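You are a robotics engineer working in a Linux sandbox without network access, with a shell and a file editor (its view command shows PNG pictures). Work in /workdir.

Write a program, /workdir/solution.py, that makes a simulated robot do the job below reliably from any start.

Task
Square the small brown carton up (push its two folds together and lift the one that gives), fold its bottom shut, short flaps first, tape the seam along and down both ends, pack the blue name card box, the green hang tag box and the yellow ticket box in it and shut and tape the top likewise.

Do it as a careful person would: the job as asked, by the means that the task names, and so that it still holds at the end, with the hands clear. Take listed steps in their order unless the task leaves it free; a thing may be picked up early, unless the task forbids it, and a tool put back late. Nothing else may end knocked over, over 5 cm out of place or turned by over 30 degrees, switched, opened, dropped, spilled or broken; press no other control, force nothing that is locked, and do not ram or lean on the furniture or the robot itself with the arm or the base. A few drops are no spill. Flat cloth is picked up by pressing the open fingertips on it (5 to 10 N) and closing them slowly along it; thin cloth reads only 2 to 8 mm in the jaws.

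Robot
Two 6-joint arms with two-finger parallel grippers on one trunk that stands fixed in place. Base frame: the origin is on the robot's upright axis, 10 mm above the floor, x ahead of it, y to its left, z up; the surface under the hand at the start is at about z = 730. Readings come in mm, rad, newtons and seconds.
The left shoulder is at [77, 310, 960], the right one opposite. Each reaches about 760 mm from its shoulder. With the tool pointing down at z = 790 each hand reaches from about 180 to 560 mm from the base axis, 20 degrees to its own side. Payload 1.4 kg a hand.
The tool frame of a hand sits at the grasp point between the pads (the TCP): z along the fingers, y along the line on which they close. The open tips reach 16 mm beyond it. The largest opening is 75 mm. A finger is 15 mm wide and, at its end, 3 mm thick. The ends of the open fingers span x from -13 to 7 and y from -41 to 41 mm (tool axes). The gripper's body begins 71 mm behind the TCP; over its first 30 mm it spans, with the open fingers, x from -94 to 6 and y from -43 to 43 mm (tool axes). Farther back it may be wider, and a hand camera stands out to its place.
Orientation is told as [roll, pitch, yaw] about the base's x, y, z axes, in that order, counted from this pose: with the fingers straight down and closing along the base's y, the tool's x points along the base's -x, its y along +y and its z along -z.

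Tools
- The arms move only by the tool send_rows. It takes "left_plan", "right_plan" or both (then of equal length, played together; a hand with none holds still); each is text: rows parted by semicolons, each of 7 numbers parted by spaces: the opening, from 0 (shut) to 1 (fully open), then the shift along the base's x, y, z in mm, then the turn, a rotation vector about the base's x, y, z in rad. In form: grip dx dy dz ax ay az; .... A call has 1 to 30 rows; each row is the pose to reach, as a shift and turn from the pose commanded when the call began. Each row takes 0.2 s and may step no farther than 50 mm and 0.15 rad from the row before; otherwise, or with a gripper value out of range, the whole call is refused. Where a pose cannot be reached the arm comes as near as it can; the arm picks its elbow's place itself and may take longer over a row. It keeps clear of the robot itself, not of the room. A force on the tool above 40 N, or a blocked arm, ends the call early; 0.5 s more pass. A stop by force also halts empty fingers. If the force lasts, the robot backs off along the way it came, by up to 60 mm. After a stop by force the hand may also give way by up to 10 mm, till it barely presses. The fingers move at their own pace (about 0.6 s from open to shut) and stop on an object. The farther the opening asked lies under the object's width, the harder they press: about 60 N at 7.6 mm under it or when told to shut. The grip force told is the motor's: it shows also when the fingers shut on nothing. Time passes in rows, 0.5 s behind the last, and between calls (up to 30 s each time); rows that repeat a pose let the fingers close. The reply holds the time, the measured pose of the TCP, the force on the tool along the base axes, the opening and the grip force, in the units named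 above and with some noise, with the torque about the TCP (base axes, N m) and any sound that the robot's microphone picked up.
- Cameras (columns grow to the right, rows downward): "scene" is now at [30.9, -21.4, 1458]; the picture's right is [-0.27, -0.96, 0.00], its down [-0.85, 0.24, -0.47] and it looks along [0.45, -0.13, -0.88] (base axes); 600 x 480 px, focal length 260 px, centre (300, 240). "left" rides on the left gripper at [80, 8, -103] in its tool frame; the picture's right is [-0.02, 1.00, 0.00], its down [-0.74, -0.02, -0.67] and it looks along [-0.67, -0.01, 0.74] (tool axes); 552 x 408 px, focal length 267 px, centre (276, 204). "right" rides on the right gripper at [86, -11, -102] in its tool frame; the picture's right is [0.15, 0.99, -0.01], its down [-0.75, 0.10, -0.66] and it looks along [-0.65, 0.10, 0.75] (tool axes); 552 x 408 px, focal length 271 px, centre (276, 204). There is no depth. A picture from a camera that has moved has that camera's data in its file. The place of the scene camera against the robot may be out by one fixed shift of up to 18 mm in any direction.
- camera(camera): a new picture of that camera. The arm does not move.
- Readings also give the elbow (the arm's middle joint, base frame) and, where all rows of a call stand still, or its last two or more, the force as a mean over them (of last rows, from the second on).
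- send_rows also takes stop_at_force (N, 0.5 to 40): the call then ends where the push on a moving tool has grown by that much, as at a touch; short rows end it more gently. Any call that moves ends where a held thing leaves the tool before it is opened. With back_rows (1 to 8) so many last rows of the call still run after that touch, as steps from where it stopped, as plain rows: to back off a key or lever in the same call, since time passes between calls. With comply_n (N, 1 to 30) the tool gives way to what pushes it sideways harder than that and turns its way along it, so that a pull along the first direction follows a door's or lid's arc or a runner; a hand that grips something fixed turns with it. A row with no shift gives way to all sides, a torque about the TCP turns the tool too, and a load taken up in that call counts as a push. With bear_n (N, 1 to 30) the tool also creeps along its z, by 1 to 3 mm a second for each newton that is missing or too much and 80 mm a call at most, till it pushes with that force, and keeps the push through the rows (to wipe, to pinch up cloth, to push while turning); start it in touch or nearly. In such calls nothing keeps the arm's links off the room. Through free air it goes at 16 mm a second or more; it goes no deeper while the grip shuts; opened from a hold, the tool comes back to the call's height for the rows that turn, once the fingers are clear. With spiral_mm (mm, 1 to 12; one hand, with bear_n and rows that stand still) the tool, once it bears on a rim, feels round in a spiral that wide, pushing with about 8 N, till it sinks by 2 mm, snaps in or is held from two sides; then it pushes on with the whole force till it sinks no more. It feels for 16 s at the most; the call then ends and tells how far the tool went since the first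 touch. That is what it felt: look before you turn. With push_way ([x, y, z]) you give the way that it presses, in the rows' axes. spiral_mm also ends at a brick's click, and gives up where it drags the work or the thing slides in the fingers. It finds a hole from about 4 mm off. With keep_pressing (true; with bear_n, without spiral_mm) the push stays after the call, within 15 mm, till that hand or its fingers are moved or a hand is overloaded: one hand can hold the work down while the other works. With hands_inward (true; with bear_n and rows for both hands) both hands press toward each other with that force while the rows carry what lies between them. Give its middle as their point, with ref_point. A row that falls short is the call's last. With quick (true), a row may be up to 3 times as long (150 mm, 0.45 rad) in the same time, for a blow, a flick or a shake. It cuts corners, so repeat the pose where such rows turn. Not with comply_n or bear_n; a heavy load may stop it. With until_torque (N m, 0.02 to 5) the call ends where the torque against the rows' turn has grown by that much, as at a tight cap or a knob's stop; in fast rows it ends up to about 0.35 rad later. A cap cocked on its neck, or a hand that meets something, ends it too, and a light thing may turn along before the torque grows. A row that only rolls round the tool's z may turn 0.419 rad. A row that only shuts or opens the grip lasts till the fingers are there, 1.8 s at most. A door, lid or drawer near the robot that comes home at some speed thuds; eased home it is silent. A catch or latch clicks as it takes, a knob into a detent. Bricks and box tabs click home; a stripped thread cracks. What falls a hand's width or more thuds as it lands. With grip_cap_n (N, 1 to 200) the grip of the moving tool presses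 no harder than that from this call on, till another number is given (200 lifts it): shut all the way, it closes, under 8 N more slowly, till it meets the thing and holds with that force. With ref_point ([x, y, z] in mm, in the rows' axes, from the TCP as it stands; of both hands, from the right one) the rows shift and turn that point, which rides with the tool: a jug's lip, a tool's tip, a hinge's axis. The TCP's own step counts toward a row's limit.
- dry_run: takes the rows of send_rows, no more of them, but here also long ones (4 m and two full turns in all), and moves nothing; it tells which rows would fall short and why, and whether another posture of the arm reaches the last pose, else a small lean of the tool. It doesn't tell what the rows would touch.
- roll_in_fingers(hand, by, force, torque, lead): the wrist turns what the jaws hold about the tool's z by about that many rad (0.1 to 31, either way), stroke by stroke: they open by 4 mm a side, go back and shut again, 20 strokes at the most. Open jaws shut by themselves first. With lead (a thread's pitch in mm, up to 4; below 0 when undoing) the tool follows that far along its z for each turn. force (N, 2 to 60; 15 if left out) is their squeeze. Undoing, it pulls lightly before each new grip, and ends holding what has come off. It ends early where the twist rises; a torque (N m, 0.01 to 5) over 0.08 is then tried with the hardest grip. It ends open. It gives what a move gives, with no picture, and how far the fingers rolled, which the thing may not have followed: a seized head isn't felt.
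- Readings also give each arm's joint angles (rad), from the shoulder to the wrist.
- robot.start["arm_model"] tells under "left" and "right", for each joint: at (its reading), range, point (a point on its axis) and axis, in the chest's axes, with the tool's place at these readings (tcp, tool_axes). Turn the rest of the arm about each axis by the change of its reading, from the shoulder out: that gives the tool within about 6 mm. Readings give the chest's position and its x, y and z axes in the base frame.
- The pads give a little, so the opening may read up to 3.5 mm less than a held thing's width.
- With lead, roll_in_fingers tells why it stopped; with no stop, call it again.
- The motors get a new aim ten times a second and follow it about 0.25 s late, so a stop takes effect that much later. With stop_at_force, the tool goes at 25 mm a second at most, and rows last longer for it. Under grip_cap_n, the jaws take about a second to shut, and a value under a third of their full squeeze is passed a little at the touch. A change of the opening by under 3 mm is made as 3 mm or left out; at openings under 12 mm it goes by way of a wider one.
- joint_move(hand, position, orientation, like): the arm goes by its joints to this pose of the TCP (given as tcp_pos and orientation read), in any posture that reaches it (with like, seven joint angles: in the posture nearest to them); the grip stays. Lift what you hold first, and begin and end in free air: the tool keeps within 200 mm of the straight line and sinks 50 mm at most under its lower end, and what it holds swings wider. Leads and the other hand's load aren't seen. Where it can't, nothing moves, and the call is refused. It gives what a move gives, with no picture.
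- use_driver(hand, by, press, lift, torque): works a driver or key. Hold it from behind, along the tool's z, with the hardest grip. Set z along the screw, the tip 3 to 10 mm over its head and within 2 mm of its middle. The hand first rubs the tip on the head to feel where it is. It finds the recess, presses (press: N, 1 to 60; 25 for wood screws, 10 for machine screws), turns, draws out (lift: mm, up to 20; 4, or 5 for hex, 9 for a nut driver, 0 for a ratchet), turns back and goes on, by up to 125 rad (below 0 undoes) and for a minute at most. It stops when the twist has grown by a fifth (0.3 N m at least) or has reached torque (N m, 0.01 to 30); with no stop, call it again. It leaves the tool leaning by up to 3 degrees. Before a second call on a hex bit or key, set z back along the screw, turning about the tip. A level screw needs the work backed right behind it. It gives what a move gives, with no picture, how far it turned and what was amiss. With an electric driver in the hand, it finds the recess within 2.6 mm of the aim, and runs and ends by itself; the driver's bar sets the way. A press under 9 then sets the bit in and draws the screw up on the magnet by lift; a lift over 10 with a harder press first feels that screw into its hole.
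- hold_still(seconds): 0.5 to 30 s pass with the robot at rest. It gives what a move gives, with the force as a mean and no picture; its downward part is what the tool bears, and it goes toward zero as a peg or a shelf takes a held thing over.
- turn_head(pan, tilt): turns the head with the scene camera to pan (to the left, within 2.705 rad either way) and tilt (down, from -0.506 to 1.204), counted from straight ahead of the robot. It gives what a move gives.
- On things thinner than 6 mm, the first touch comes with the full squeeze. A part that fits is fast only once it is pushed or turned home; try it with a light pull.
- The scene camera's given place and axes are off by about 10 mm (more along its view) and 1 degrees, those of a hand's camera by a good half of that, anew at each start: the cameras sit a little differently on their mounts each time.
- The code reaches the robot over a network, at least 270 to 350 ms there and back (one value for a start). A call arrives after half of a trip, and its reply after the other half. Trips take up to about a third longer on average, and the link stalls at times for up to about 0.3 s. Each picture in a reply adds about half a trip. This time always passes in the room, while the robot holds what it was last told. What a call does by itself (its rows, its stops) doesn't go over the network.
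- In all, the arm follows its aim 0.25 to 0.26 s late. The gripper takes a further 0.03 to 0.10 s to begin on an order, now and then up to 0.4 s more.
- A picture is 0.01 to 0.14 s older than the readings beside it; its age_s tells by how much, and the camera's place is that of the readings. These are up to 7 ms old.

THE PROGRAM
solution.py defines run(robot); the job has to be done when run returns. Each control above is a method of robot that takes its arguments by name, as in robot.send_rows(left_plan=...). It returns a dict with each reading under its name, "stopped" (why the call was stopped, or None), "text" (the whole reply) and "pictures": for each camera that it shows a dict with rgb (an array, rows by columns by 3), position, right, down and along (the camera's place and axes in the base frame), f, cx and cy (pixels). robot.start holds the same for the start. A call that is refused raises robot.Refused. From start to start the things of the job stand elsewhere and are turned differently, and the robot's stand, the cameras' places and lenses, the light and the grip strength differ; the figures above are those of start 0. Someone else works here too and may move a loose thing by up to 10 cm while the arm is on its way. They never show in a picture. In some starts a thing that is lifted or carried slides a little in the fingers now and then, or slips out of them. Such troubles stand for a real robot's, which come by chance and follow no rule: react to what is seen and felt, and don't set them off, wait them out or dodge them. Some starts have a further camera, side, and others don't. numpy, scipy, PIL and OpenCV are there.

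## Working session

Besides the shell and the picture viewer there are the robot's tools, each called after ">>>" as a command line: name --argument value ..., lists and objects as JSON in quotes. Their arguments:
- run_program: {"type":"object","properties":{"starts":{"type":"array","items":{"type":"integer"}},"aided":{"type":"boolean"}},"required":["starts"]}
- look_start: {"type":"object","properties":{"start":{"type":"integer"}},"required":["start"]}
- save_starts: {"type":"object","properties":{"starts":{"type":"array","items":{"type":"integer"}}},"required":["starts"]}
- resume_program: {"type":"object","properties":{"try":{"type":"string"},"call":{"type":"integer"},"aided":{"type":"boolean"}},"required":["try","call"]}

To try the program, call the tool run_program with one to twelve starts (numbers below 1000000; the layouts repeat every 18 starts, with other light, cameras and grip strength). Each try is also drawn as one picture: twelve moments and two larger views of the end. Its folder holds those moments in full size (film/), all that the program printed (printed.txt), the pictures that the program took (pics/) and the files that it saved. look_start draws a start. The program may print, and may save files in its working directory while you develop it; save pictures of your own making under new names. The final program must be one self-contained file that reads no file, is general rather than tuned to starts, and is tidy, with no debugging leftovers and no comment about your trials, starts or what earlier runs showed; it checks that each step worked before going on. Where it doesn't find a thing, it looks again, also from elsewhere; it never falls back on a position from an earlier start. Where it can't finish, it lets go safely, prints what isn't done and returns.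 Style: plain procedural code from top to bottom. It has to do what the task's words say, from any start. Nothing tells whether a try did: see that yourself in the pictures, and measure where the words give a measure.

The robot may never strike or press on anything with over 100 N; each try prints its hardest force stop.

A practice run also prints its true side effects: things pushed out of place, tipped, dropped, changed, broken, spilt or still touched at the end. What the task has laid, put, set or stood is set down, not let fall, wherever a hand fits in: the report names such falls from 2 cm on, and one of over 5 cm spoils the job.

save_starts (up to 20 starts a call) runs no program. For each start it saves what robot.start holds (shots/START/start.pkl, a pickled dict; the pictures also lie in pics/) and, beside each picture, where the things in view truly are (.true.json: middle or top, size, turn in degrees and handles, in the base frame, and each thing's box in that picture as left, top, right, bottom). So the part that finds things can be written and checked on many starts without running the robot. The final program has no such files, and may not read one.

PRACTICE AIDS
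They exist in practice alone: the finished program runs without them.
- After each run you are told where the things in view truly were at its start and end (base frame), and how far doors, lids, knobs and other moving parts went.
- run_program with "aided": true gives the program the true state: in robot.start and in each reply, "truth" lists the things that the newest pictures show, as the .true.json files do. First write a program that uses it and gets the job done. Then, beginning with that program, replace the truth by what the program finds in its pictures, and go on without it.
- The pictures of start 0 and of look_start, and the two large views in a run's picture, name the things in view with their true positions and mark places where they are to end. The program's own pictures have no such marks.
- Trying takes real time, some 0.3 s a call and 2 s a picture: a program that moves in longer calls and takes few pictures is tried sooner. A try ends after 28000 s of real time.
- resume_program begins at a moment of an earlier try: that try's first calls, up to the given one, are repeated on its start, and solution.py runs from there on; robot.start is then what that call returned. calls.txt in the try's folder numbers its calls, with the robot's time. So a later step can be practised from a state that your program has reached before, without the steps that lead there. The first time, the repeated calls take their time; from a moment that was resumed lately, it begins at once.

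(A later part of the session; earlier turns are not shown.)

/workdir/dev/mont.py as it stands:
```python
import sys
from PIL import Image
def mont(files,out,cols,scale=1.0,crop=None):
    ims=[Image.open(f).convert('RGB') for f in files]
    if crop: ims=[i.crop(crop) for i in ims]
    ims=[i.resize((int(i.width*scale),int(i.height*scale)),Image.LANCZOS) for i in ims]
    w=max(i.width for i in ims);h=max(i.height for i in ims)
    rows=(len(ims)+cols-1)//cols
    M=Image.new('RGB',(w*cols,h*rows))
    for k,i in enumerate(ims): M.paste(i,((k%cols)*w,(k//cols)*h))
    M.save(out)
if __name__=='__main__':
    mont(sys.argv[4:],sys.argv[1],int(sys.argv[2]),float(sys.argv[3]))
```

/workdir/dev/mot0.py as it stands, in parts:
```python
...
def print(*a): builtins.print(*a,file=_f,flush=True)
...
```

```bash
cd /workdir; ls; ls dev runs; cat dev/kin.py dev/mot0.py
```

```text
dev
pics
runs
shots
solution.py
start0
dev:
aik.py
e1.py
e2.py
e3.py
fit1.py
fit2.py
fit3.py
kin.py
m1.png
m2.png
mont.py
mot0.py
s1.py
show.sh
tops.py

runs:
002_start1
003_start2
004_start2
005_start2
006_start4
007_start4
008_start12
008_start30
009_start4
010_start4
011_start4
012_start4
import numpy as np
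from scipy.spatial.transform import Rotation as Rot
from scipy.optimize import least_squares
R0 = np.diag([-1.0, 1.0, -1.0])
def rv(v): return Rot.from_rotvec(v).as_matrix()
def logr(R): return Rot.from_matrix(R).as_rotvec()
def rpy2R(o): return Rot.from_euler('xyz', o).as_matrix() @ R0
def R2rpy(R): return Rot.from_matrix(R @ R0.T).as_euler('xyz')
def unit(v):
    v = np.asarray(v, float); return v / np.linalg.norm(v)
def frame(z, y):
    z = unit(z); y = np.asarray(y, float); y = unit(y - z * (y @ z))
    return np.column_stack([np.cross(y, z), y, z])
class Arm:
    def __init__(s, start, h):
        m = start['arm_model'][h]; k = [0, 1, 3, 4, 5, 6]
        C = np.array(start['chest axes']).T; c = np.array(start['chest position'])
        s.at = np.array(m['at'])[k]; s.rng = np.array(m['range'])[k]
        s.pt = np.array(m['point'])[k] @ C.T + c
        s.ax = np.array([unit(a) for a in np.array(m['axis'])[k] @ C.T])
        s.p = C @ np.array(m['tcp']) + c; s.R = C @ np.array(m['tool_axes']).T
        u, _, vt = np.linalg.svd(s.R); s.R = u @ vt
        s.K = [np.array([[0, -a[2], a[1]], [a[2], 0, -a[0]], [-a[1], a[0], 0]]) for a in s.ax]
        s.K2 = [K @ K for K in s.K]
    def fk(s, q, full=False):
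        R = np.eye(3); t = np.zeros(3); P = []; A = []
        for i in range(6):
            P.append(R @ s.pt[i] + t); A.append(R @ s.ax[i])
            d = q[i] - s.at[i]
            Ri = np.eye(3) + np.sin(d) * s.K[i] + (1 - np.cos(d)) * s.K2[i]
            t = t + R @ (s.pt[i] - Ri @ s.pt[i]); R = R @ Ri
        if full: return R @ s.p + t, R @ s.R, np.array(P), np.array(A)
        return R @ s.p + t, R @ s.R
    def jac(s, q):
        p, R, P, A = s.fk(q, True)
        return p, R, np.vstack([np.cross(A, p - P).T, A.T])
    def ik(s, p, R, q0=None, it=60):
        q = np.array(s.at if q0 is None else q0, float); W = np.array([1, 1, 1, 200, 200, 200.])
        for _ in range(it):
            pp, RR, J = s.jac(q)
            e = np.r_[p - pp, logr(R @ RR.T)] * W
            if np.abs(e).max() < 0.05: break
            J = J * W[:, None]
            dq = J.T @ np.linalg.solve(J @ J.T + 25 * np.eye(6), e)
            dq *= min(1, 0.4 / np.abs(dq).max())
            q = np.clip(q + dq, s.rng[:, 0], s.rng[:, 1])
        return q, np.linalg.norm(e)
    def margin(s, q): return np.minimum(q - s.rng[:, 0], s.rng[:, 1] - q).min()
import pickle
np.set_printoptions(precision=2,suppress=True,linewidth=170)
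class S: pass
HANDS=('left','right')
def init(robot):
    S.r=robot; S.last=robot.start; S.log=[]
    S.cmd={h:pose(h) for h in HANDS}; S.g={h:min(1,S.last[h+'_width']/75) for h in HANDS}
    S.arm={h:Arm(robot.start,h) for h in HANDS}
def pose(h): return np.array(S.last[h+'_tcp_pos']),rpy2R(S.last[h+'_orientation'])
def joints(h): return np.array(S.last[h+'_joint angles'])[[0,1,3,4,5,6]]
def move(step=40,turn=0.13,hold=0,**kw):
    tg={h:kw.pop(h) for h in HANDS if h in kw}
    n=1
    for h,t in tg.items():
        p0,R0_=S.cmd[h]
        n=max(n,int(np.ceil(np.linalg.norm(t[0]-p0)/step)),int(np.ceil(np.linalg.norm(logr(t[1]@R0_.T))/turn)))
    rows={h:[(S.cmd[h][0]+(np.array(t[0])-S.cmd[h][0])*min(1,i/n),rv(logr(t[1]@S.cmd[h][1].T)*min(1,i/n))@S.cmd[h][1],t[2] if len(t)>2 else S.g[h]) for i in range(1,n+1+hold)] for h,t in tg.items()}
    for k in range(0,n+hold,30):
        a={h+'_plan':';'.join('%.3f %.2f %.2f %.2f %.4f %.4f %.4f'%(g,*(p-S.cmd[h][0]),*logr(R@S.cmd[h][1].T)) for p,R,g in rr[k:k+30]) for h,rr in rows.items()}
        S.last=S.r.send_rows(**a,**kw)
        for h,rr in rows.items():
            p,R,g=rr[k:k+30][-1]; S.cmd[h]=(p,R); S.g[h]=g
        if S.last['stopped']:
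            print('STOP',S.last['text'])
            for h in rows: S.cmd[h]=pose(h)
            break
    for h in tg:
        p,R=pose(h); print(h,'at',p,'err',p-S.cmd[h][0],np.degrees(logr(R@S.cmd[h][1].T)),'F',S.last[h+'_force'],'q',joints(h))
    return S.last
def pic(c):
    r=S.r.camera(camera=c); S.last={**S.last,**r}; S.log.append(S.last); return r['pictures'][c]
def play(rows,**kw):
    n=max(len(r) for r in rows.values())
    rows={h:r+[r[-1]]*(n-len(r)) for h,r in rows.items()}
    for k in range(0,n,30):
        a={h+'_plan':';'.join('%.3f %.2f %.2f %.2f %.4f %.4f %.4f'%(g,*(p-S.cmd[h][0]),*logr(R@S.cmd[h][1].T)) for p,R,g in rr[k:k+30]) for h,rr in rows.items()}
        S.last=S.r.send_rows(**a,**kw)
        for h,rr in rows.items():
            p,R,g=rr[k:k+30][-1]; S.cmd[h]=(p,R); S.g[h]=g
        if S.last['stopped'] or 'reach' in S.last['text']:
            print('STOP',S.last['stopped'],[l for l in S.last['text'].split('\n') if 'reach' in l])
            for h in rows: S.cmd[h]=pose(h)
            break
    for h in rows:
        p,R=pose(h); print(h,'at',p,'err',p-S.cmd[h][0],np.degrees(logr(R@S.cmd[h][1].T)),'F',S.last[h+'_force'],'q',joints(h))
    return S.last
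def jrows(h,q1,g=None):
    a=S.arm[h]; q0,_=a.ik(*S.cmd[h],joints(h)); n=1
    while True:
        P=[a.fk(q0+(q1-q0)*i/n) for i in range(n+1)]
        if all(np.linalg.norm(P[i][0]-P[i+1][0])<42 and np.linalg.norm(logr(P[i][1]@P[i+1][1].T))<0.135 for i in range(n)): break
        n+=1
    return [(p,R,S.g[h] if g is None else g) for p,R in P[1:]]
def campose(h):
    c=S.r.start['pictures'][h]; p=np.array(S.r.start[h+'_tcp_pos']); R=rpy2R(S.r.start[h+'_orientation'])
    return R.T@(np.array(c['position'])-p), R.T@np.column_stack([c['right'],c['down'],c['along']])
def lookq(h,eye,target,zmin,v=-0.35):
    a=S.arm[h]; cp,cR=campose(h); eye=np.array(eye,float); target=np.array(target,float)
    def res(q):
        p,R=a.fk(q); c=p+R@cp; d=unit((R@cR).T@(target-c))
        return np.r_[(c-eye)/10,(d-unit([0,v,1]))*30,max(0,zmin-p[2]),max(0,zmin+20-c[2]),q[5]*0.5,(q[4]-1.57)*0.3]
    r=least_squares(res,np.clip(a.at,a.rng[:,0]+0.11,a.rng[:,1]-0.11),bounds=(a.rng[:,0]+0.1,a.rng[:,1]-0.1)); print('look cost',r.cost)
    return r.x
def truth(name):
    T=S.last.get('truth'); T=T['things'] if isinstance(T,dict) else T
    for t in T or []:
        if t['name']==name: return t
Z=np.array([0,0,1.]); TIP=np.array([-3,0,16.])
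def tp(tip,R,g=0): return (np.array(tip,float)-R@TIP,R,g)
def tip(h):
    p,R=pose(h); return p+R@TIP
def jmove(**kw):
    rows={}
    for h,t in kw.items():
        q,e=S.arm[h].ik(t[0],t[1],joints(h))
        if e>1: q,e=S.arm[h].ik(t[0],t[1])
        if e>1: print('IK FAIL',h,e,q)
        rows[h]=jrows(h,q,t[2])
    return play(rows)
def angles(tag='',cam='scene'):
    cam and pic(cam); T=S.last['truth']; T=T['things'] if isinstance(T,dict) else T
    o=[]
    for t in T:
        n=t['name']
        if 'now' in t and 'carton' in n: o.append(''.join(w[0] for w in n.split()[3:])+'=%g'%t['now'])
        if n=='small brown carton': o.append('C%s y%s t%s'%(t['centre'],t['yaw'],t['tilt']))
    print('##',tag,S.last['time_s'],' '.join(sorted(o)))
def rows_to(h,pts,step=10,turn=0.1):
    p0,R0_=S.cmd[h]; out=[]
    for p,R,g in pts:
        w=logr(R@R0_.T); n=max(1,int(np.ceil(max(np.linalg.norm(p-p0)/step,np.linalg.norm(w)/turn))))
        out+=[(p0+(p-p0)*i/n,rv(w*i/n)@R0_,g) for i in range(1,n+1)]; p0,R0_=p,R
    return out
import builtins
_f=open('out.txt','w')
def print(*a): builtins.print(*a,file=_f,flush=True)
KP=np.array([80,80,80,10,10,10.])
def loaded(h,t,F):
    a=S.arm[h]; q,e=a.ik(t[0],t[1],joints(h))
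    if e>1: print('IK',h,e)
    p,R,J=a.jac(q); F=np.array(F,float)
    tau=J.T@np.r_[F,np.cross(R@TIP,F)]/1000
    return (*a.fk(np.clip(q+tau/KP,a.rng[:,0]+0.03,a.rng[:,1]-0.03)),t[2])
DATA=[]
def rec(tag=''):
    DATA.append({k:v for k,v in S.last.items() if k!='pictures'}|{'cmd':dict(S.cmd),'tag':tag})
    pickle.dump(({k:v for k,v in S.r.start.items() if k!='pictures'},DATA),open('log.pkl','wb'))
```

```bash
cd /workdir; cat dev/e2.py dev/aik.py dev/show.sh dev/s1.py; cat shots/4/pics/*scene.true.json | head -150
```

```text
def run(robot):
    init(robot)
    c=np.array([332,-135,737.]); a=np.radians(-93); u=np.array([np.cos(a),np.sin(a),0]); 
    RL=lambda t: frame(u*np.sin(np.radians(t))-Z*np.cos(np.radians(t)),-u-Z*0.5)
    RR=lambda t: frame(-u*np.sin(np.radians(t))-Z*np.cos(np.radians(t)),-u+Z*0.5)
    L0=c-165*u-[6,0,0]; tl=38; tr=38
    jmove(left=tp(L0+60*Z,RL(tl)),right=tp(c+275*u+60*Z,RR(15)))
    move(left=tp(L0-5*Z,RL(tl)),right=tp(c+275*u+5*Z,RR(15)),step=6); rec()
    move(right=tp(c+190*u+8*Z,RR(15)),step=8); angles('pushed'); rec()
    lw=lambda: truth('small brown carton left wall')['now']
    for hz in (5,7,3):
        move(right=tp(c+205*u+20*Z,RR(tr)),left=tp(L0+15*Z,RL(tl)),step=8)
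        move(right=tp(c+205*u-2*Z,RR(tr)),left=tp(L0-5*Z,RL(tl)),step=5)
        z0=tip('right')[2]; print('z0',z0,tip('left')); zc=z0-737+hz+3
        for k in range(3):
            move(right=tp(c+(200-8*k)*u+zc*Z,RR(tr)),step=4); zc+=(z0+hz-tip('right')[2])
        move(right=tp(c+165*u+zc*Z,RR(tr)),step=4)
        P=tip('right'); L=tip('left'); print('## height',P[2]-z0)
        for f,up in ((8,0),(16,6),(24,8),(30,8),(35,8)):
            move(left=loaded('left',tp(L,RL(tl)),u*f-Z*3),right=loaded('right',tp(P+up*Z,RR(tr)),-u*f+2*Z),step=8,turn=0.04); rec()
            angles(str((hz,f,up)),None)
            pass
            if lw()>4 or S.last['stopped']: break
        if lw()>4: break
        move(left=tp(L,RL(tl)),right=tp(P,RR(tr)),step=15)
    pic('scene')
    H=P-141*u-3*Z
    arc=lambda r,d: H+r*(u*np.cos(np.radians(d))+Z*np.sin(np.radians(d)))
    if lw()<=4: return
    def st(d,f,down=2,left=True):
        T=arc(141,d); n=unit(T-L); k={}
        if left: k['left']=loaded('left',tp(L,RL(min(60,tl+max(0,d-40)*0.4))),n*f*[1,1,0]-Z*3)
        move(right=loaded('right',tp(T,RR(min(60,tr+d*0.4)-max(0,d-90)*0.7)),-n*f-down*Z),step=6,turn=0.04,**k); rec()
    for d,f in ((12,18),(25,13),(40,9),(55,7),(70,6),(80,6),(90,6),(100,6),(110,6),(120,6)):
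        st(d,f); angles(str(d),'scene' if d in(90,120) else None)
    move(left=tp(L-25*u+6*Z,RL(60)),step=8)
    for d,f in ((110,2),(100,1),(90,1),(80,0),(70,0),(60,0)):
        st(d,f,0,False); angles('back'+str(d),'scene' if d in(60,) else None)
    move(right=tp(arc(200,60),RR(40))); angles('free'); robot.hold_still(seconds=10); angles('later')
import numpy as np
LIM=np.array([[-2.58309,3.01942],[-1.53589,2.05949],[0.03491,3.05433],[-1.53589,1.53589],[0.03491,3.10669],[-2.05949,2.05949]])
def aik(h,p,R):
    sg=1 if h=='right' else -1
    z=R[:,2]; W=p-166.2*z-44*R[:,0]-[60,-300*sg,960]
    az=np.arctan2(W[1],W[0]); f=np.array([np.cos(az),np.sin(az),0]); l=np.array([-f[1],f[0],0])
    side=np.arcsin(np.clip(z@l,-1,1)); ph=np.arctan2(-z[2],z@f)
    if ph<-2: ph+=2*np.pi
    r=W@f-20-74*np.cos(ph); v=W[2]+74*np.sin(ph); d=np.hypot(r,v); L1=264; L2=np.hypot(245,60); b=np.arctan2(60,245)
    over=max(0,d-(L1+L2-0.01)); d=np.clip(d,30,L1+L2-0.01)
    e=np.arccos((L1*L1+L2*L2-d*d)/(2*L1*L2)); s=np.arccos((L1*L1+d*d-L2*L2)/(2*L1*d))
    q2=np.arctan2(r,v)-s; q3=np.pi-e+b; q4=ph-(q2+q3-np.pi/2)
    dn=-np.sin(ph)*f-np.cos(ph)*np.array([0,0,1.])
    roll=np.arctan2(np.cross(dn,R[:,0])@z,dn@R[:,0])
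    return np.array([sg*az,q2,q3-over/100,q4,np.pi/2-sg*side,sg*roll])
def marg(q):
    m=np.minimum(q-LIM[:,0],LIM[:,1]-q); m[2]=min(m[2],q[2]-0.4); return m.min(),int(m.argmin())
#!/bin/bash
# usage: show.sh cols scale [glob] [skip] ; montage of the last run's pictures -> dev/m1.png
d=${RUN:-$(ls -d /workdir/runs/* | tail -1)}
python3 -c "
import sys,glob; sys.path.insert(0,'/workdir/dev')
from mont import mont
mont(sorted(glob.glob('$d/pics/${3:-*}.png'))[${4:-3:}],'/workdir/dev/m1.png',$1,$2,${CROP:-(50,40,550,380)})"
import sys,pickle; sys.path.insert(0,'dev')
from kin import *
from aik import *
np.set_printoptions(precision=2,suppress=True,linewidth=170)
s=pickle.load(open('shots/0/start.pkl','rb')); Z=np.array([0,0,1.])
def traj(c,gam,th,H,flip,gx=-55,p1=85,p2=35):
    t=np.array([np.cos(gam),np.sin(gam),0]); out=[]
    for s_,z,pit in ((-130,H-45,p1),(-122,H+12,p1),(-80,H+12,70),(0,H+12,50),(122,H+12,p2),(122,H-55,p2),(122,H-55,60)):
        pit=np.radians(pit); X=-t*np.cos(pit)-Z*np.sin(pit); Y=-t*np.sin(pit)+Z*np.cos(pit); G=np.column_stack([X,Y,np.cross(X,Y)])
        p=c+s_*t+z*Z+G@[gx-141.5,33.5,0]
        out.append((p,G@frame([np.sin(th),0,-np.cos(th)],[0,flip,0])))
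    return out
if __name__=='__main__':
  for h in ('left','right'):
    a=Arm(s,h); q=np.array([0.4,0.7,1.1,0.5,0.9,-1.2]); print(aik(h,*a.fk(q))-q)
  for c in ([330,-100,740],[420,0,740],[420,-150,740],[510,-100,740]):
   print(c)
   for flip in (1,-1):
    for th in (-20,0,22,45,90):
        row=[]
        for gam in (50,70,90,110,130,150,170,190,210):
            m=(9,0)
            for H in (161,91):
                for p,R in traj(np.array(c,float),np.radians(gam),np.radians(th),H,flip):
                    m=min(m,marg(aik('right',p,R)))
            row.append('%5.2f/%d'%m)
        print('  flip %2d th %3d'%(flip,th),*row)
{"time_s": 0.0, "things": [{"name": "small brown carton", "centre": [332.0, -135.0, 739.0], "size": [220.0, 91.0, 4.0], "yaw": -93.0, "tilt": 0, "foot_top_z": [737.0, 740.0]}, {"name": "blue name card box", "centre": [216.0, 116.0, 753.0], "size": [100.0, 59.0, 32.0], "yaw": -56.0, "tilt": 0, "foot_top_z": [737.0, 769.0], "box": [237, 299, 281, 333]}, {"name": "small brown carton inside", "top": [293.0, -133.0, 810.0], "size": [208.0, 128.0], "yaw": -93.0}, {"name": "green hang tag box", "centre": [467.0, 128.0, 753.0], "size": [100.0, 59.0, 32.0], "yaw": -155.0, "tilt": 0, "foot_top_z": [737.0, 769.0], "box": [243, 222, 274, 257]}, {"name": "yellow ticket box", "centre": [349.0, 198.0, 753.0], "size": [100.0, 59.0, 32.0], "yaw": 151.0, "tilt": 0, "foot_top_z": [737.0, 769.0], "box": [213, 256, 251, 296]}, {"name": "small brown carton left wall", "centre": [334.0, -95.0, 745.0], "moves": "turns", "axis": [-1.0, 0.06, 0.0], "pivot": [330.0, -165.0, 746.0], "now": 2.0, "shut_open": [90.0, 0.0], "box": [309, 263, 359, 290]}, {"name": "small brown carton left bottom flap", "centre": [257.0, -91.0, 745.0], "handles": [[229.0, -111.0, 746.0]], "moves":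 "turns", "axis": [-0.06, -1.0, 0.03], "pivot": [293.0, -93.0, 745.0], "now": 0.0, "shut_open": [90.0, 0.0], "box": [310, 289, 360, 315]}, {"name": "small brown carton front bottom flap", "centre": [251.0, -131.0, 739.0], "handles": [[226.0, -93.0, 739.0]], "moves": "turns", "axis": [0.06, 1.0, 0.0], "pivot": [287.0, -133.0, 739.0], "now": 0.0, "shut_open": [90.0, 0.0], "box": [310, 292, 390, 317]}, {"name": "small brown carton left top flap", "centre": [412.0, -100.0, 745.0], "handles": [[439.0, -101.0, 745.0]], "moves": "turns", "axis": [0.06, 1.0, -0.03], "pivot": [376.0, -98.0, 745.0], "now": 0.0, "shut_open": [90.0, 0.0], "box": [310, 242, 355, 263]}, {"name": "small brown carton front top flap", "centre": [413.0, -140.0, 739.0], "handles": [[441.0, -142.0, 739.0]], "moves": "turns", "axis": [-0.06, -1.0, 0.0], "pivot": [378.0, -138.0, 739.0], "now": 0.0, "shut_open": [90.0, 0.0], "box": [310, 242, 356, 261]}, {"name": "small brown carton back wall", "centre": [324.0, -275.0, 747.0], "moves": "turns", "axis": [-1.0, 0.06, 0.0], "pivot": [318.0, -385.0, 745.0], "now": 178.0, "shut_open": [90.0, 0.0], "box": [355, 261, 437, 292]}, {"name": "small brown carton back bottom flap", "centre": [243.0, -270.0, 747.0], "handles": [[214.0, -304.0, 747.0]], "moves": "turns", "axis": [-0.06, -1.0, 0.0], "pivot": [278.0, -272.0, 747.0], "now": 0.0, "shut_open": [90.0, 0.0], "box": [360, 291, 443, 317]}, {"name": "small brown carton back top flap", "centre": [405.0, -280.0, 747.0], "handles": [[432.0, -281.0, 747.0]], "moves": "turns", "axis": [0.06, 1.0, 0.0], "pivot": [370.0, -278.0, 747.0], "now": 0.0, "shut_open": [90.0, 0.0], "box": [356, 241, 428, 262]}, {"name": "leaflet", "centre": [698.0, -227.0, 870.0], "size": [420.0, 193.0, 265.0], "yaw": -92.0, "tilt": 0, "foot_top_z":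 [737.0, 1002.0], "box": [299, 105, 443, 205]}]}
```

View /workdir/start0/pics/000_scene.png

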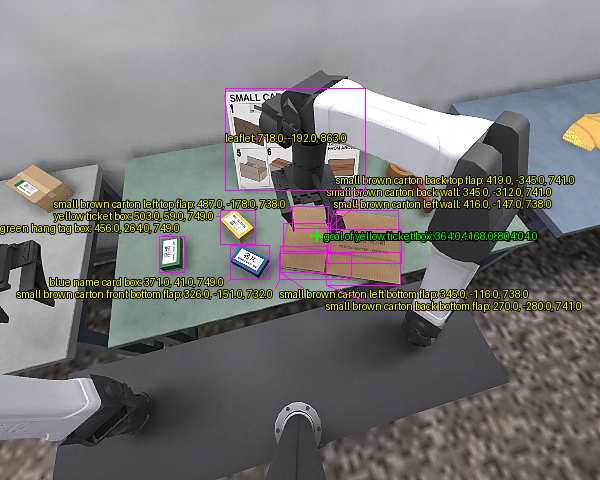

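```bash
cd /workdir; ls runs/012_start4 runs/012_start4/*/ pics; cat runs/012_start4/out.txt | grep '##'
```

```text
pics:

runs/012_start4:
calls.txt
film
film.png
log.pkl
out.txt
pics
printed.txt
solution.py

runs/012_start4/film/:
00_0s.png
01_9s.png
02_14s.png
03_25s.png
04_30s.png
05_37s.png
06_43s.png
07_49s.png
08_54s.png
09_58s.png
10_69s.png
11_69s.png

runs/012_start4/pics/:
000_left.json
000_left.png
000_right.json
000_right.png
000_scene.json
000_scene.png
005_scene.json
005_scene.png
017_scene.json
017_scene.png
027_scene.json
027_scene.png
032_scene.json
032_scene.png
042_scene.json
042_scene.png
044_scene.json
044_scene.png
047_scene.json
047_scene.png
## pushed 8.5 C[334.0, -86.0, 739.0] y-93.0 t0 bbf=0 btf=0 bw=178 fbf=0 ftf=0 lbf=0 ltf=0 lw=2
## height 2.200021300800927
## (5, 8, 0) 20.9 C[334.0, -71.0, 739.0] y-92.0 t0 bbf=0 btf=0 bw=178 fbf=0 ftf=0 lbf=0 ltf=0 lw=2
## (5, 16, 6) 22.7 C[334.0, -71.0, 739.0] y-92.0 t0 bbf=0 btf=0 bw=176.2 fbf=0 ftf=0 lbf=0 ltf=0 lw=3.8
## (5, 24, 8) 24.3 C[334.0, -70.0, 739.0] y-92.0 t0 bbf=0 btf=0 bw=175.3 fbf=0 ftf=0 lbf=0 ltf=0 lw=4.7
## 12 26.5 C[332.0, -71.0, 739.0] y-93.0 t0 bbf=0 btf=0 bw=172.5 fbf=0 ftf=0 lbf=0 ltf=0 lw=7.5
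## 25 28.1 C[331.0, -71.0, 739.0] y-93.0 t0 bbf=0 btf=0 bw=165.1 fbf=0 ftf=0 lbf=0 ltf=0 lw=14.9
## 40 29.8 C[332.0, -70.0, 739.0] y-93.0 t0 bbf=0 btf=0 bw=152.8 fbf=0 ftf=0 lbf=0 ltf=0 lw=27.2
## 55 31.6 C[340.0, -64.0, 739.0] y-95.0 t0 bbf=0 btf=0 bw=136 fbf=0 ftf=0 lbf=0 ltf=0 lw=44
## 70 33.6 C[342.0, -68.0, 742.0] y-97.0 t2 bbf=0 btf=0 bw=105.2 fbf=0 ftf=0 lbf=0 ltf=0 lw=74.9
## 80 35.2 C[344.0, -74.0, 745.0] y-99.0 t3 bbf=0 btf=0 bw=90.4 fbf=0 ftf=0 lbf=0 ltf=0 lw=89.6
## 90 36.8 C[378.0, -75.0, 796.0] y-98.0 t23 bbf=0 btf=0 bw=113.3 fbf=0 ftf=0.9 lbf=0 ltf=0 lw=66.7 rbf=-0 rtf=-0 rw=66.7
## 100 39.0 C[382.0, -69.0, 810.0] y-96.0 t30 bbf=0 btf=0 bw=129 fbf=0 ftf=0.9 lbf=0 ltf=0 lw=51 rbf=-0 rtf=-0 rw=51
## 110 40.8 C[385.0, -65.0, 801.0] y-99.0 t26 bbf=0 btf=0 bw=116.9 fbf=0 ftf=0.9 lbf=0 ltf=0 lw=63.1 rbf=-0 rtf=-0 rw=63.1
## 120 42.6 C[381.0, -62.0, 791.0] y-105.0 t22 bbf=0 btf=0 bw=98.4 fbf=0 ftf=0.9 lbf=0 ltf=0 lw=81.6 rbf=-0 rtf=-0 rw=81.6
## back110 46.7 C[390.0, -37.0, 810.0] y-101.0 t31 bbf=0 btf=0 bw=124.4 fbf=0 ftf=1 lbf=0 ltf=0 lw=55.6 rbf=-0 rtf=-0 rw=55.6
## back100 48.5 C[391.0, -44.0, 801.0] y-99.0 t26 bbf=0 btf=0 bw=128.6 fbf=0 ftf=1 lbf=0 ltf=0 lw=51.4 rbf=-0 rtf=-0 rw=51.4
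## back90 50.3 C[392.0, -48.0, 786.0] y-98.0 t19 bbf=0 btf=0 bw=128.8 fbf=0 ftf=1 lbf=0 ltf=0 lw=51.2 rbf=-0 rtf=-0 rw=51.2
## back80 52.1 C[394.0, -50.0, 775.0] y-97.0 t14 bbf=0 btf=0 bw=128.9 fbf=0 ftf=1 lbf=0 ltf=0 lw=51.1 rbf=-0 rtf=-0 rw=51.1
## back70 53.9 C[395.0, -52.0, 764.0] y-96.0 t10 bbf=0 btf=0 bw=129 fbf=0 ftf=1 lbf=0 ltf=0 lw=51 rbf=-0 rtf=-0 rw=51
## back60 55.7 C[401.0, -49.0, 739.0] y-93.0 t0 bbf=0 btf=0 bw=141.5 fbf=0.2 ftf=1 lbf=0 ltf=0 lw=38.5 rbf=0
## free 57.6 C[401.0, -49.0, 739.0] y-93.0 t0 bbf=0 btf=0 bw=141.5 fbf=0.2 ftf=1 lbf=0 ltf=0 lw=38.5 rbf=0
## later 57.6 C[401.0, -49.0, 739.0] y-93.0 t0 bbf=0 btf=0 bw=141.5 fbf=0.2 ftf=1 lbf=0 ltf=0 lw=38.5 rbf=0
```

View /workdir/runs/012_start4/film.png

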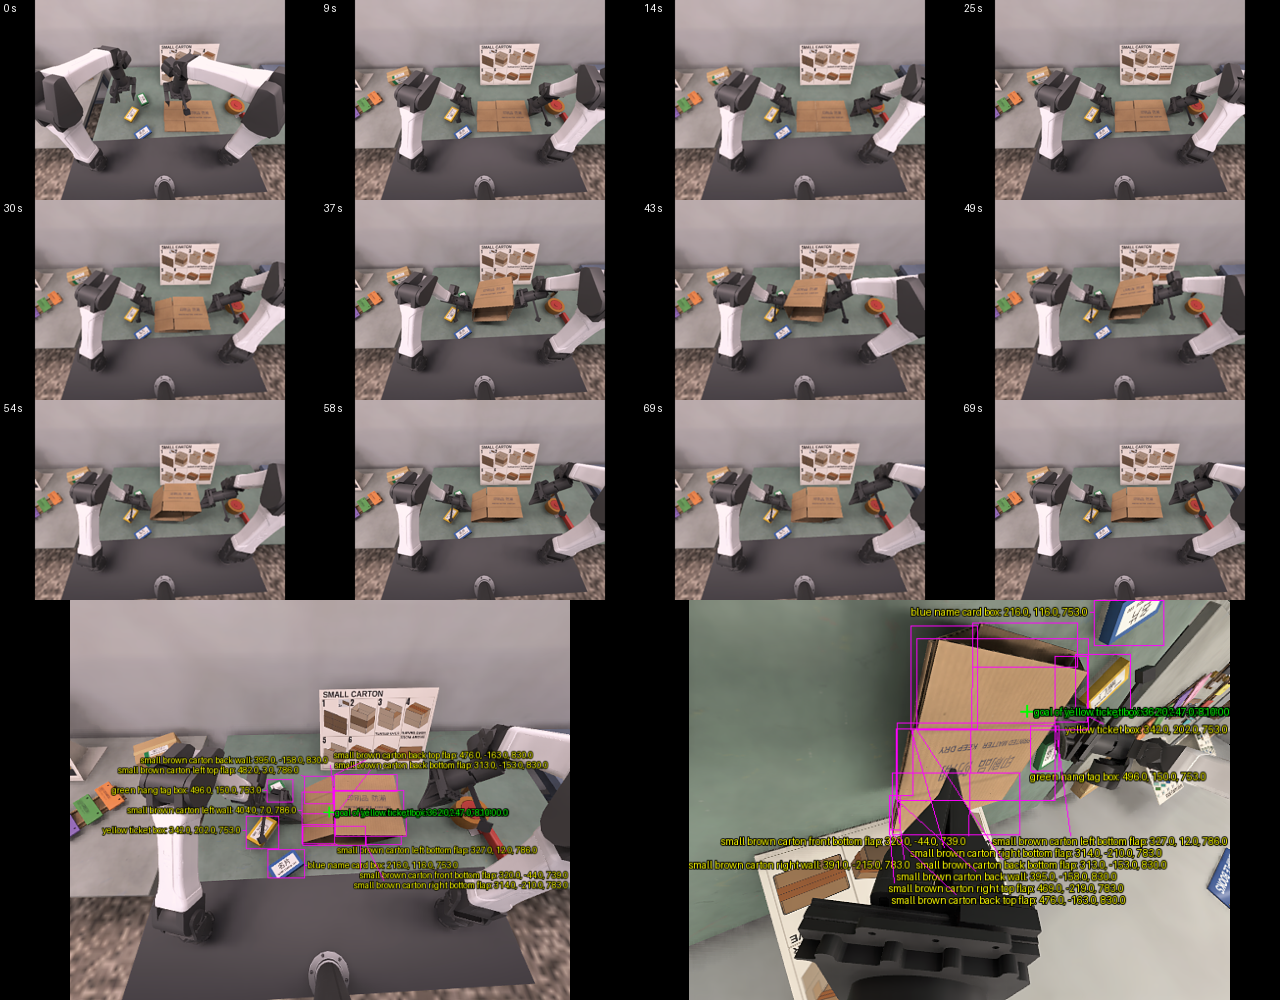

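```bash
cd /workdir; cat runs/012_start4/printed.txt | head -60; ls runs/005_start2/pics runs/004_start2/pics runs/003_start2/pics
```

```text
runs/003_start2/pics:
000_left.json
000_left.png
000_right.json
000_right.png
000_scene.json
000_scene.png
002_scene.json
002_scene.png
004_scene.json
004_scene.png
005_right.json
005_right.png
007_right.json
007_right.png
010_right.json
010_right.png
012_right.json
012_right.png
014_right.json
014_right.png
017_scene.json
017_scene.png

runs/004_start2/pics:
000_left.json
000_left.png
000_right.json
000_right.png
000_scene.json
000_scene.png
002_right.json
002_right.png

runs/005_start2/pics:
000_left.json
000_left.png
000_right.json
000_right.png
000_scene.json
000_scene.png
002_right.json
002_right.png
006_right.json
006_right.png
009_right.json
009_right.png
013_right.json
013_right.png
017_right.json
017_right.png
021_right.json
021_right.png
025_right.json
025_right.png
030_right.json
030_right.png
036_left.json
036_left.png
038_left.json
038_left.png
041_left.json
041_left.png
045_left.json
045_left.png
046_right.json
046_right.png
```

```bash
cd /workdir; python3 - <<'E'
import json,glob
for s in range(18):
    d={}
    for f in glob.glob(f'shots/{s}/pics/*.true.json'):
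        for t in json.load(open(f))['things']: d[t['name']]=t
    o=[]
    for n,t in d.items():
        if 'flap' in n or 'wall' in n or 'inside' in n: continue
        o.append('%s(%d,%d|%d)'%(n.split()[0][:4] if 'tape' not in n else n,t['centre'][0],t['centre'][1],t.get('yaw',0)))
    print(s,d['small brown carton']['foot_top_z'][0],' '.join(sorted(o)))
    if s==2: print([t for n,t in d.items() if 'tape' in n])
E
cat dev/tops.py; cat dev/mont.py
```

```text
import pickle,json,numpy as np,cv2
from PIL import Image
ims=[]
for i in range(18):
    s=pickle.load(open(f'shots/{i}/start.pkl','rb')); c=s['pictures']['scene']
    z=[t for t in json.load(open(f'shots/{i}/pics/000_scene.true.json'))['things'] if 'foot_top_z' in t][0]['foot_top_z'][0]
    X,Y=np.meshgrid(np.arange(1000,0,-5.),np.arange(650,-850,-5.),indexing='ij')
    d=np.stack([X,Y,X*0+z],-1)-c['position']; w=d@np.array(c['along'])
    im=cv2.remap(c['rgb'],(c['cx']+c['f']*(d@np.array(c['right']))/w).astype('f'),(c['cy']+c['f']*(d@np.array(c['down']))/w).astype('f'),cv2.INTER_LINEAR)
    for x in (200,400,600): cv2.line(im,(0,(1000-x)//5),(300,(1000-x)//5),(255,255,0),1)
    for y in (-300,0,300): cv2.line(im,((650-y)//5,0),((650-y)//5,200),(255,255,0),1)
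    cv2.putText(im,str(i),(3,15),0,0.6,(255,0,0),2); ims.append(im)
Image.fromarray(np.vstack([np.hstack(ims[k:k+6]) for k in (0,6,12)])).save('dev/m2.png')
import sys
from PIL import Image
def mont(files,out,cols,scale=1.0,crop=None):
    ims=[Image.open(f).convert('RGB') for f in files]
    if crop: ims=[i.crop(crop) for i in ims]
    ims=[i.resize((int(i.width*scale),int(i.height*scale)),Image.LANCZOS) for i in ims]
    w=max(i.width for i in ims);h=max(i.height for i in ims)
    rows=(len(ims)+cols-1)//cols
    M=Image.new('RGB',(w*cols,h*rows))
    for k,i in enumerate(ims): M.paste(i,((k%cols)*w,(k//cols)*h))
    M.save(out)
if __name__=='__main__':
    mont(sys.argv[4:],sys.argv[1],int(sys.argv[2]),float(sys.argv[3]))Traceback (most recent call last):
  File "<stdin>", line 10, in <module>
KeyError: 'small brown carton'
```

```bash
cd /workdir; python3 dev/mont.py dev/m1.png 3 0.9 runs/005_start2/pics/0{06,09,13,17,21,25}_right.png
```

```text
(no output)
```

View /workdir/dev/m1.png

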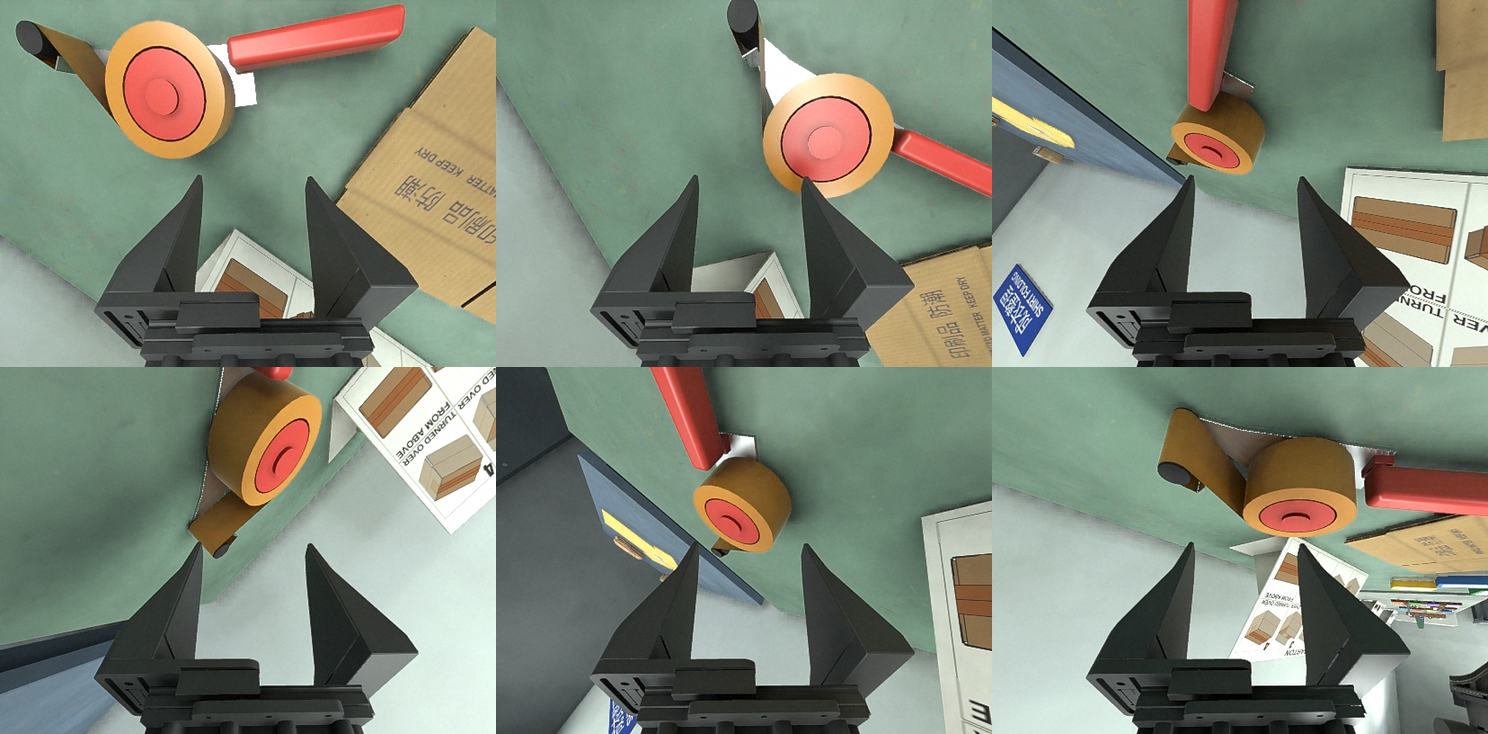

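```bash
cd /workdir; python3 - <<'E'
import json,glob
from PIL import Image
for s in range(18):
    d={}
    for f in glob.glob(f'shots/{s}/pics/*.true.json'):
        for t in json.load(open(f))['things']: d[t['name']]=t
    o=[];z=0
    for n,t in d.items():
        if 'flap' in n or 'wall' in n or 'inside' in n: continue
        z=t.get('foot_top_z',[z])[0]
        o.append('%s(%d,%d|%d)'%(n.split()[0][:2] if 'tape' not in n else 'GUN',t['centre'][0],t['centre'][1],t.get('yaw',0)))
    print(s,z,' '.join(sorted(o)))
    if s==2: print([t for n,t in d.items() if 'tape' in n])
a=Image.open('runs/005_start2/pics/006_right.png').crop((0,0,170,150)).resize((680,600),Image.LANCZOS)
b=Image.open('runs/005_start2/pics/009_right.png').crop((220,0,390,150)).resize((680,600),Image.LANCZOS)
m=Image.new('RGB',(1360,600));m.paste(a,(0,0));m.paste(b,(680,0));m.save('dev/m1.png')
E
```

```text
0 730.0 bl(371,41|-133) gr(456,264|-3) le(718,-192|-102) ye(503,59|29)
1 745.0 bl(674,186|-142) gr(417,88|-115) gr(525,856|-87) pa(483,854|-87) pi(356,848|-87) pu(441,852|-87) ye(682,11|146)
2 734.0 bl(359,54|-6) gr(301,190|82) le(680,-180|-84) sm(357,-120|-75) ye(467,122|165)
[]
3 738.0 bl(524,152|93) gr(353,124|104) sm(438,-61|18) ye(678,163|-123)
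4 737.0 bl(216,116|-56) gr(467,128|-155) le(698,-227|-92) sm(332,-135|-93) ye(349,198|151)
5 736.0 bl(534,209|8) gr(350,74|-4) sm(422,-135|-49) ye(378,202|178)
6 742.0 bl(452,46|-81) gr(290,114|148) le(712,-190|-84) sm(353,-149|-83) ye(610,116|1)
7 750.0 bl(475,6|175) gr(491,162|-11) sm(532,-206|-102) ye(642,138|-136)
8 738.0 bl(249,232|-115) gr(436,98|95) le(681,-78|-79) sm(371,-106|-82) ye(439,277|11)
9 735.0 bl(612,-72|-65) gr(375,-29|-94) pa(605,750|-96) pi(483,763|-96) pu(564,754|-96) ye(490,-11|-97)
10 735.0 bl(427,174|-113) gr(230,212|32) ye(344,302|-26)
11 743.0 GUN(457,-535|-6) bl(357,25|-24) gr(495,44|36) sm(416,-164|-85) ye(656,61|-112)
12 732.0 GUN(365,-610|34) bl(439,-74|99) gr(485,786|-94) gr(573,32|-12) le(703,-302|-92) pa(443,789|-94) pu(402,792|-94) ye(445,60|146)
13 741.0 GUN(385,-640|32) bl(500,-56|-17) gr(214,105|-149) le(696,-351|-93) sm(268,-211|-65) ye(347,18|-123)
14 748.0 bl(530,-48|75) gr(654,31|-136) ye(401,11|100)
15 741.0 GUN(438,-609|-27) bl(346,56|31) gr(474,-10|-110) sm(428,-238|-18) ye(631,-115|129)
16 748.0 bl(404,37|-4) gr(636,88|57) sm(424,-162|-85) ye(509,126|92)
17 736.0 GUN(483,-583|52) bl(386,140|155) gr(501,28|-119) le(720,-277|-111) sm(407,-169|-98) ye(602,82|127)
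```

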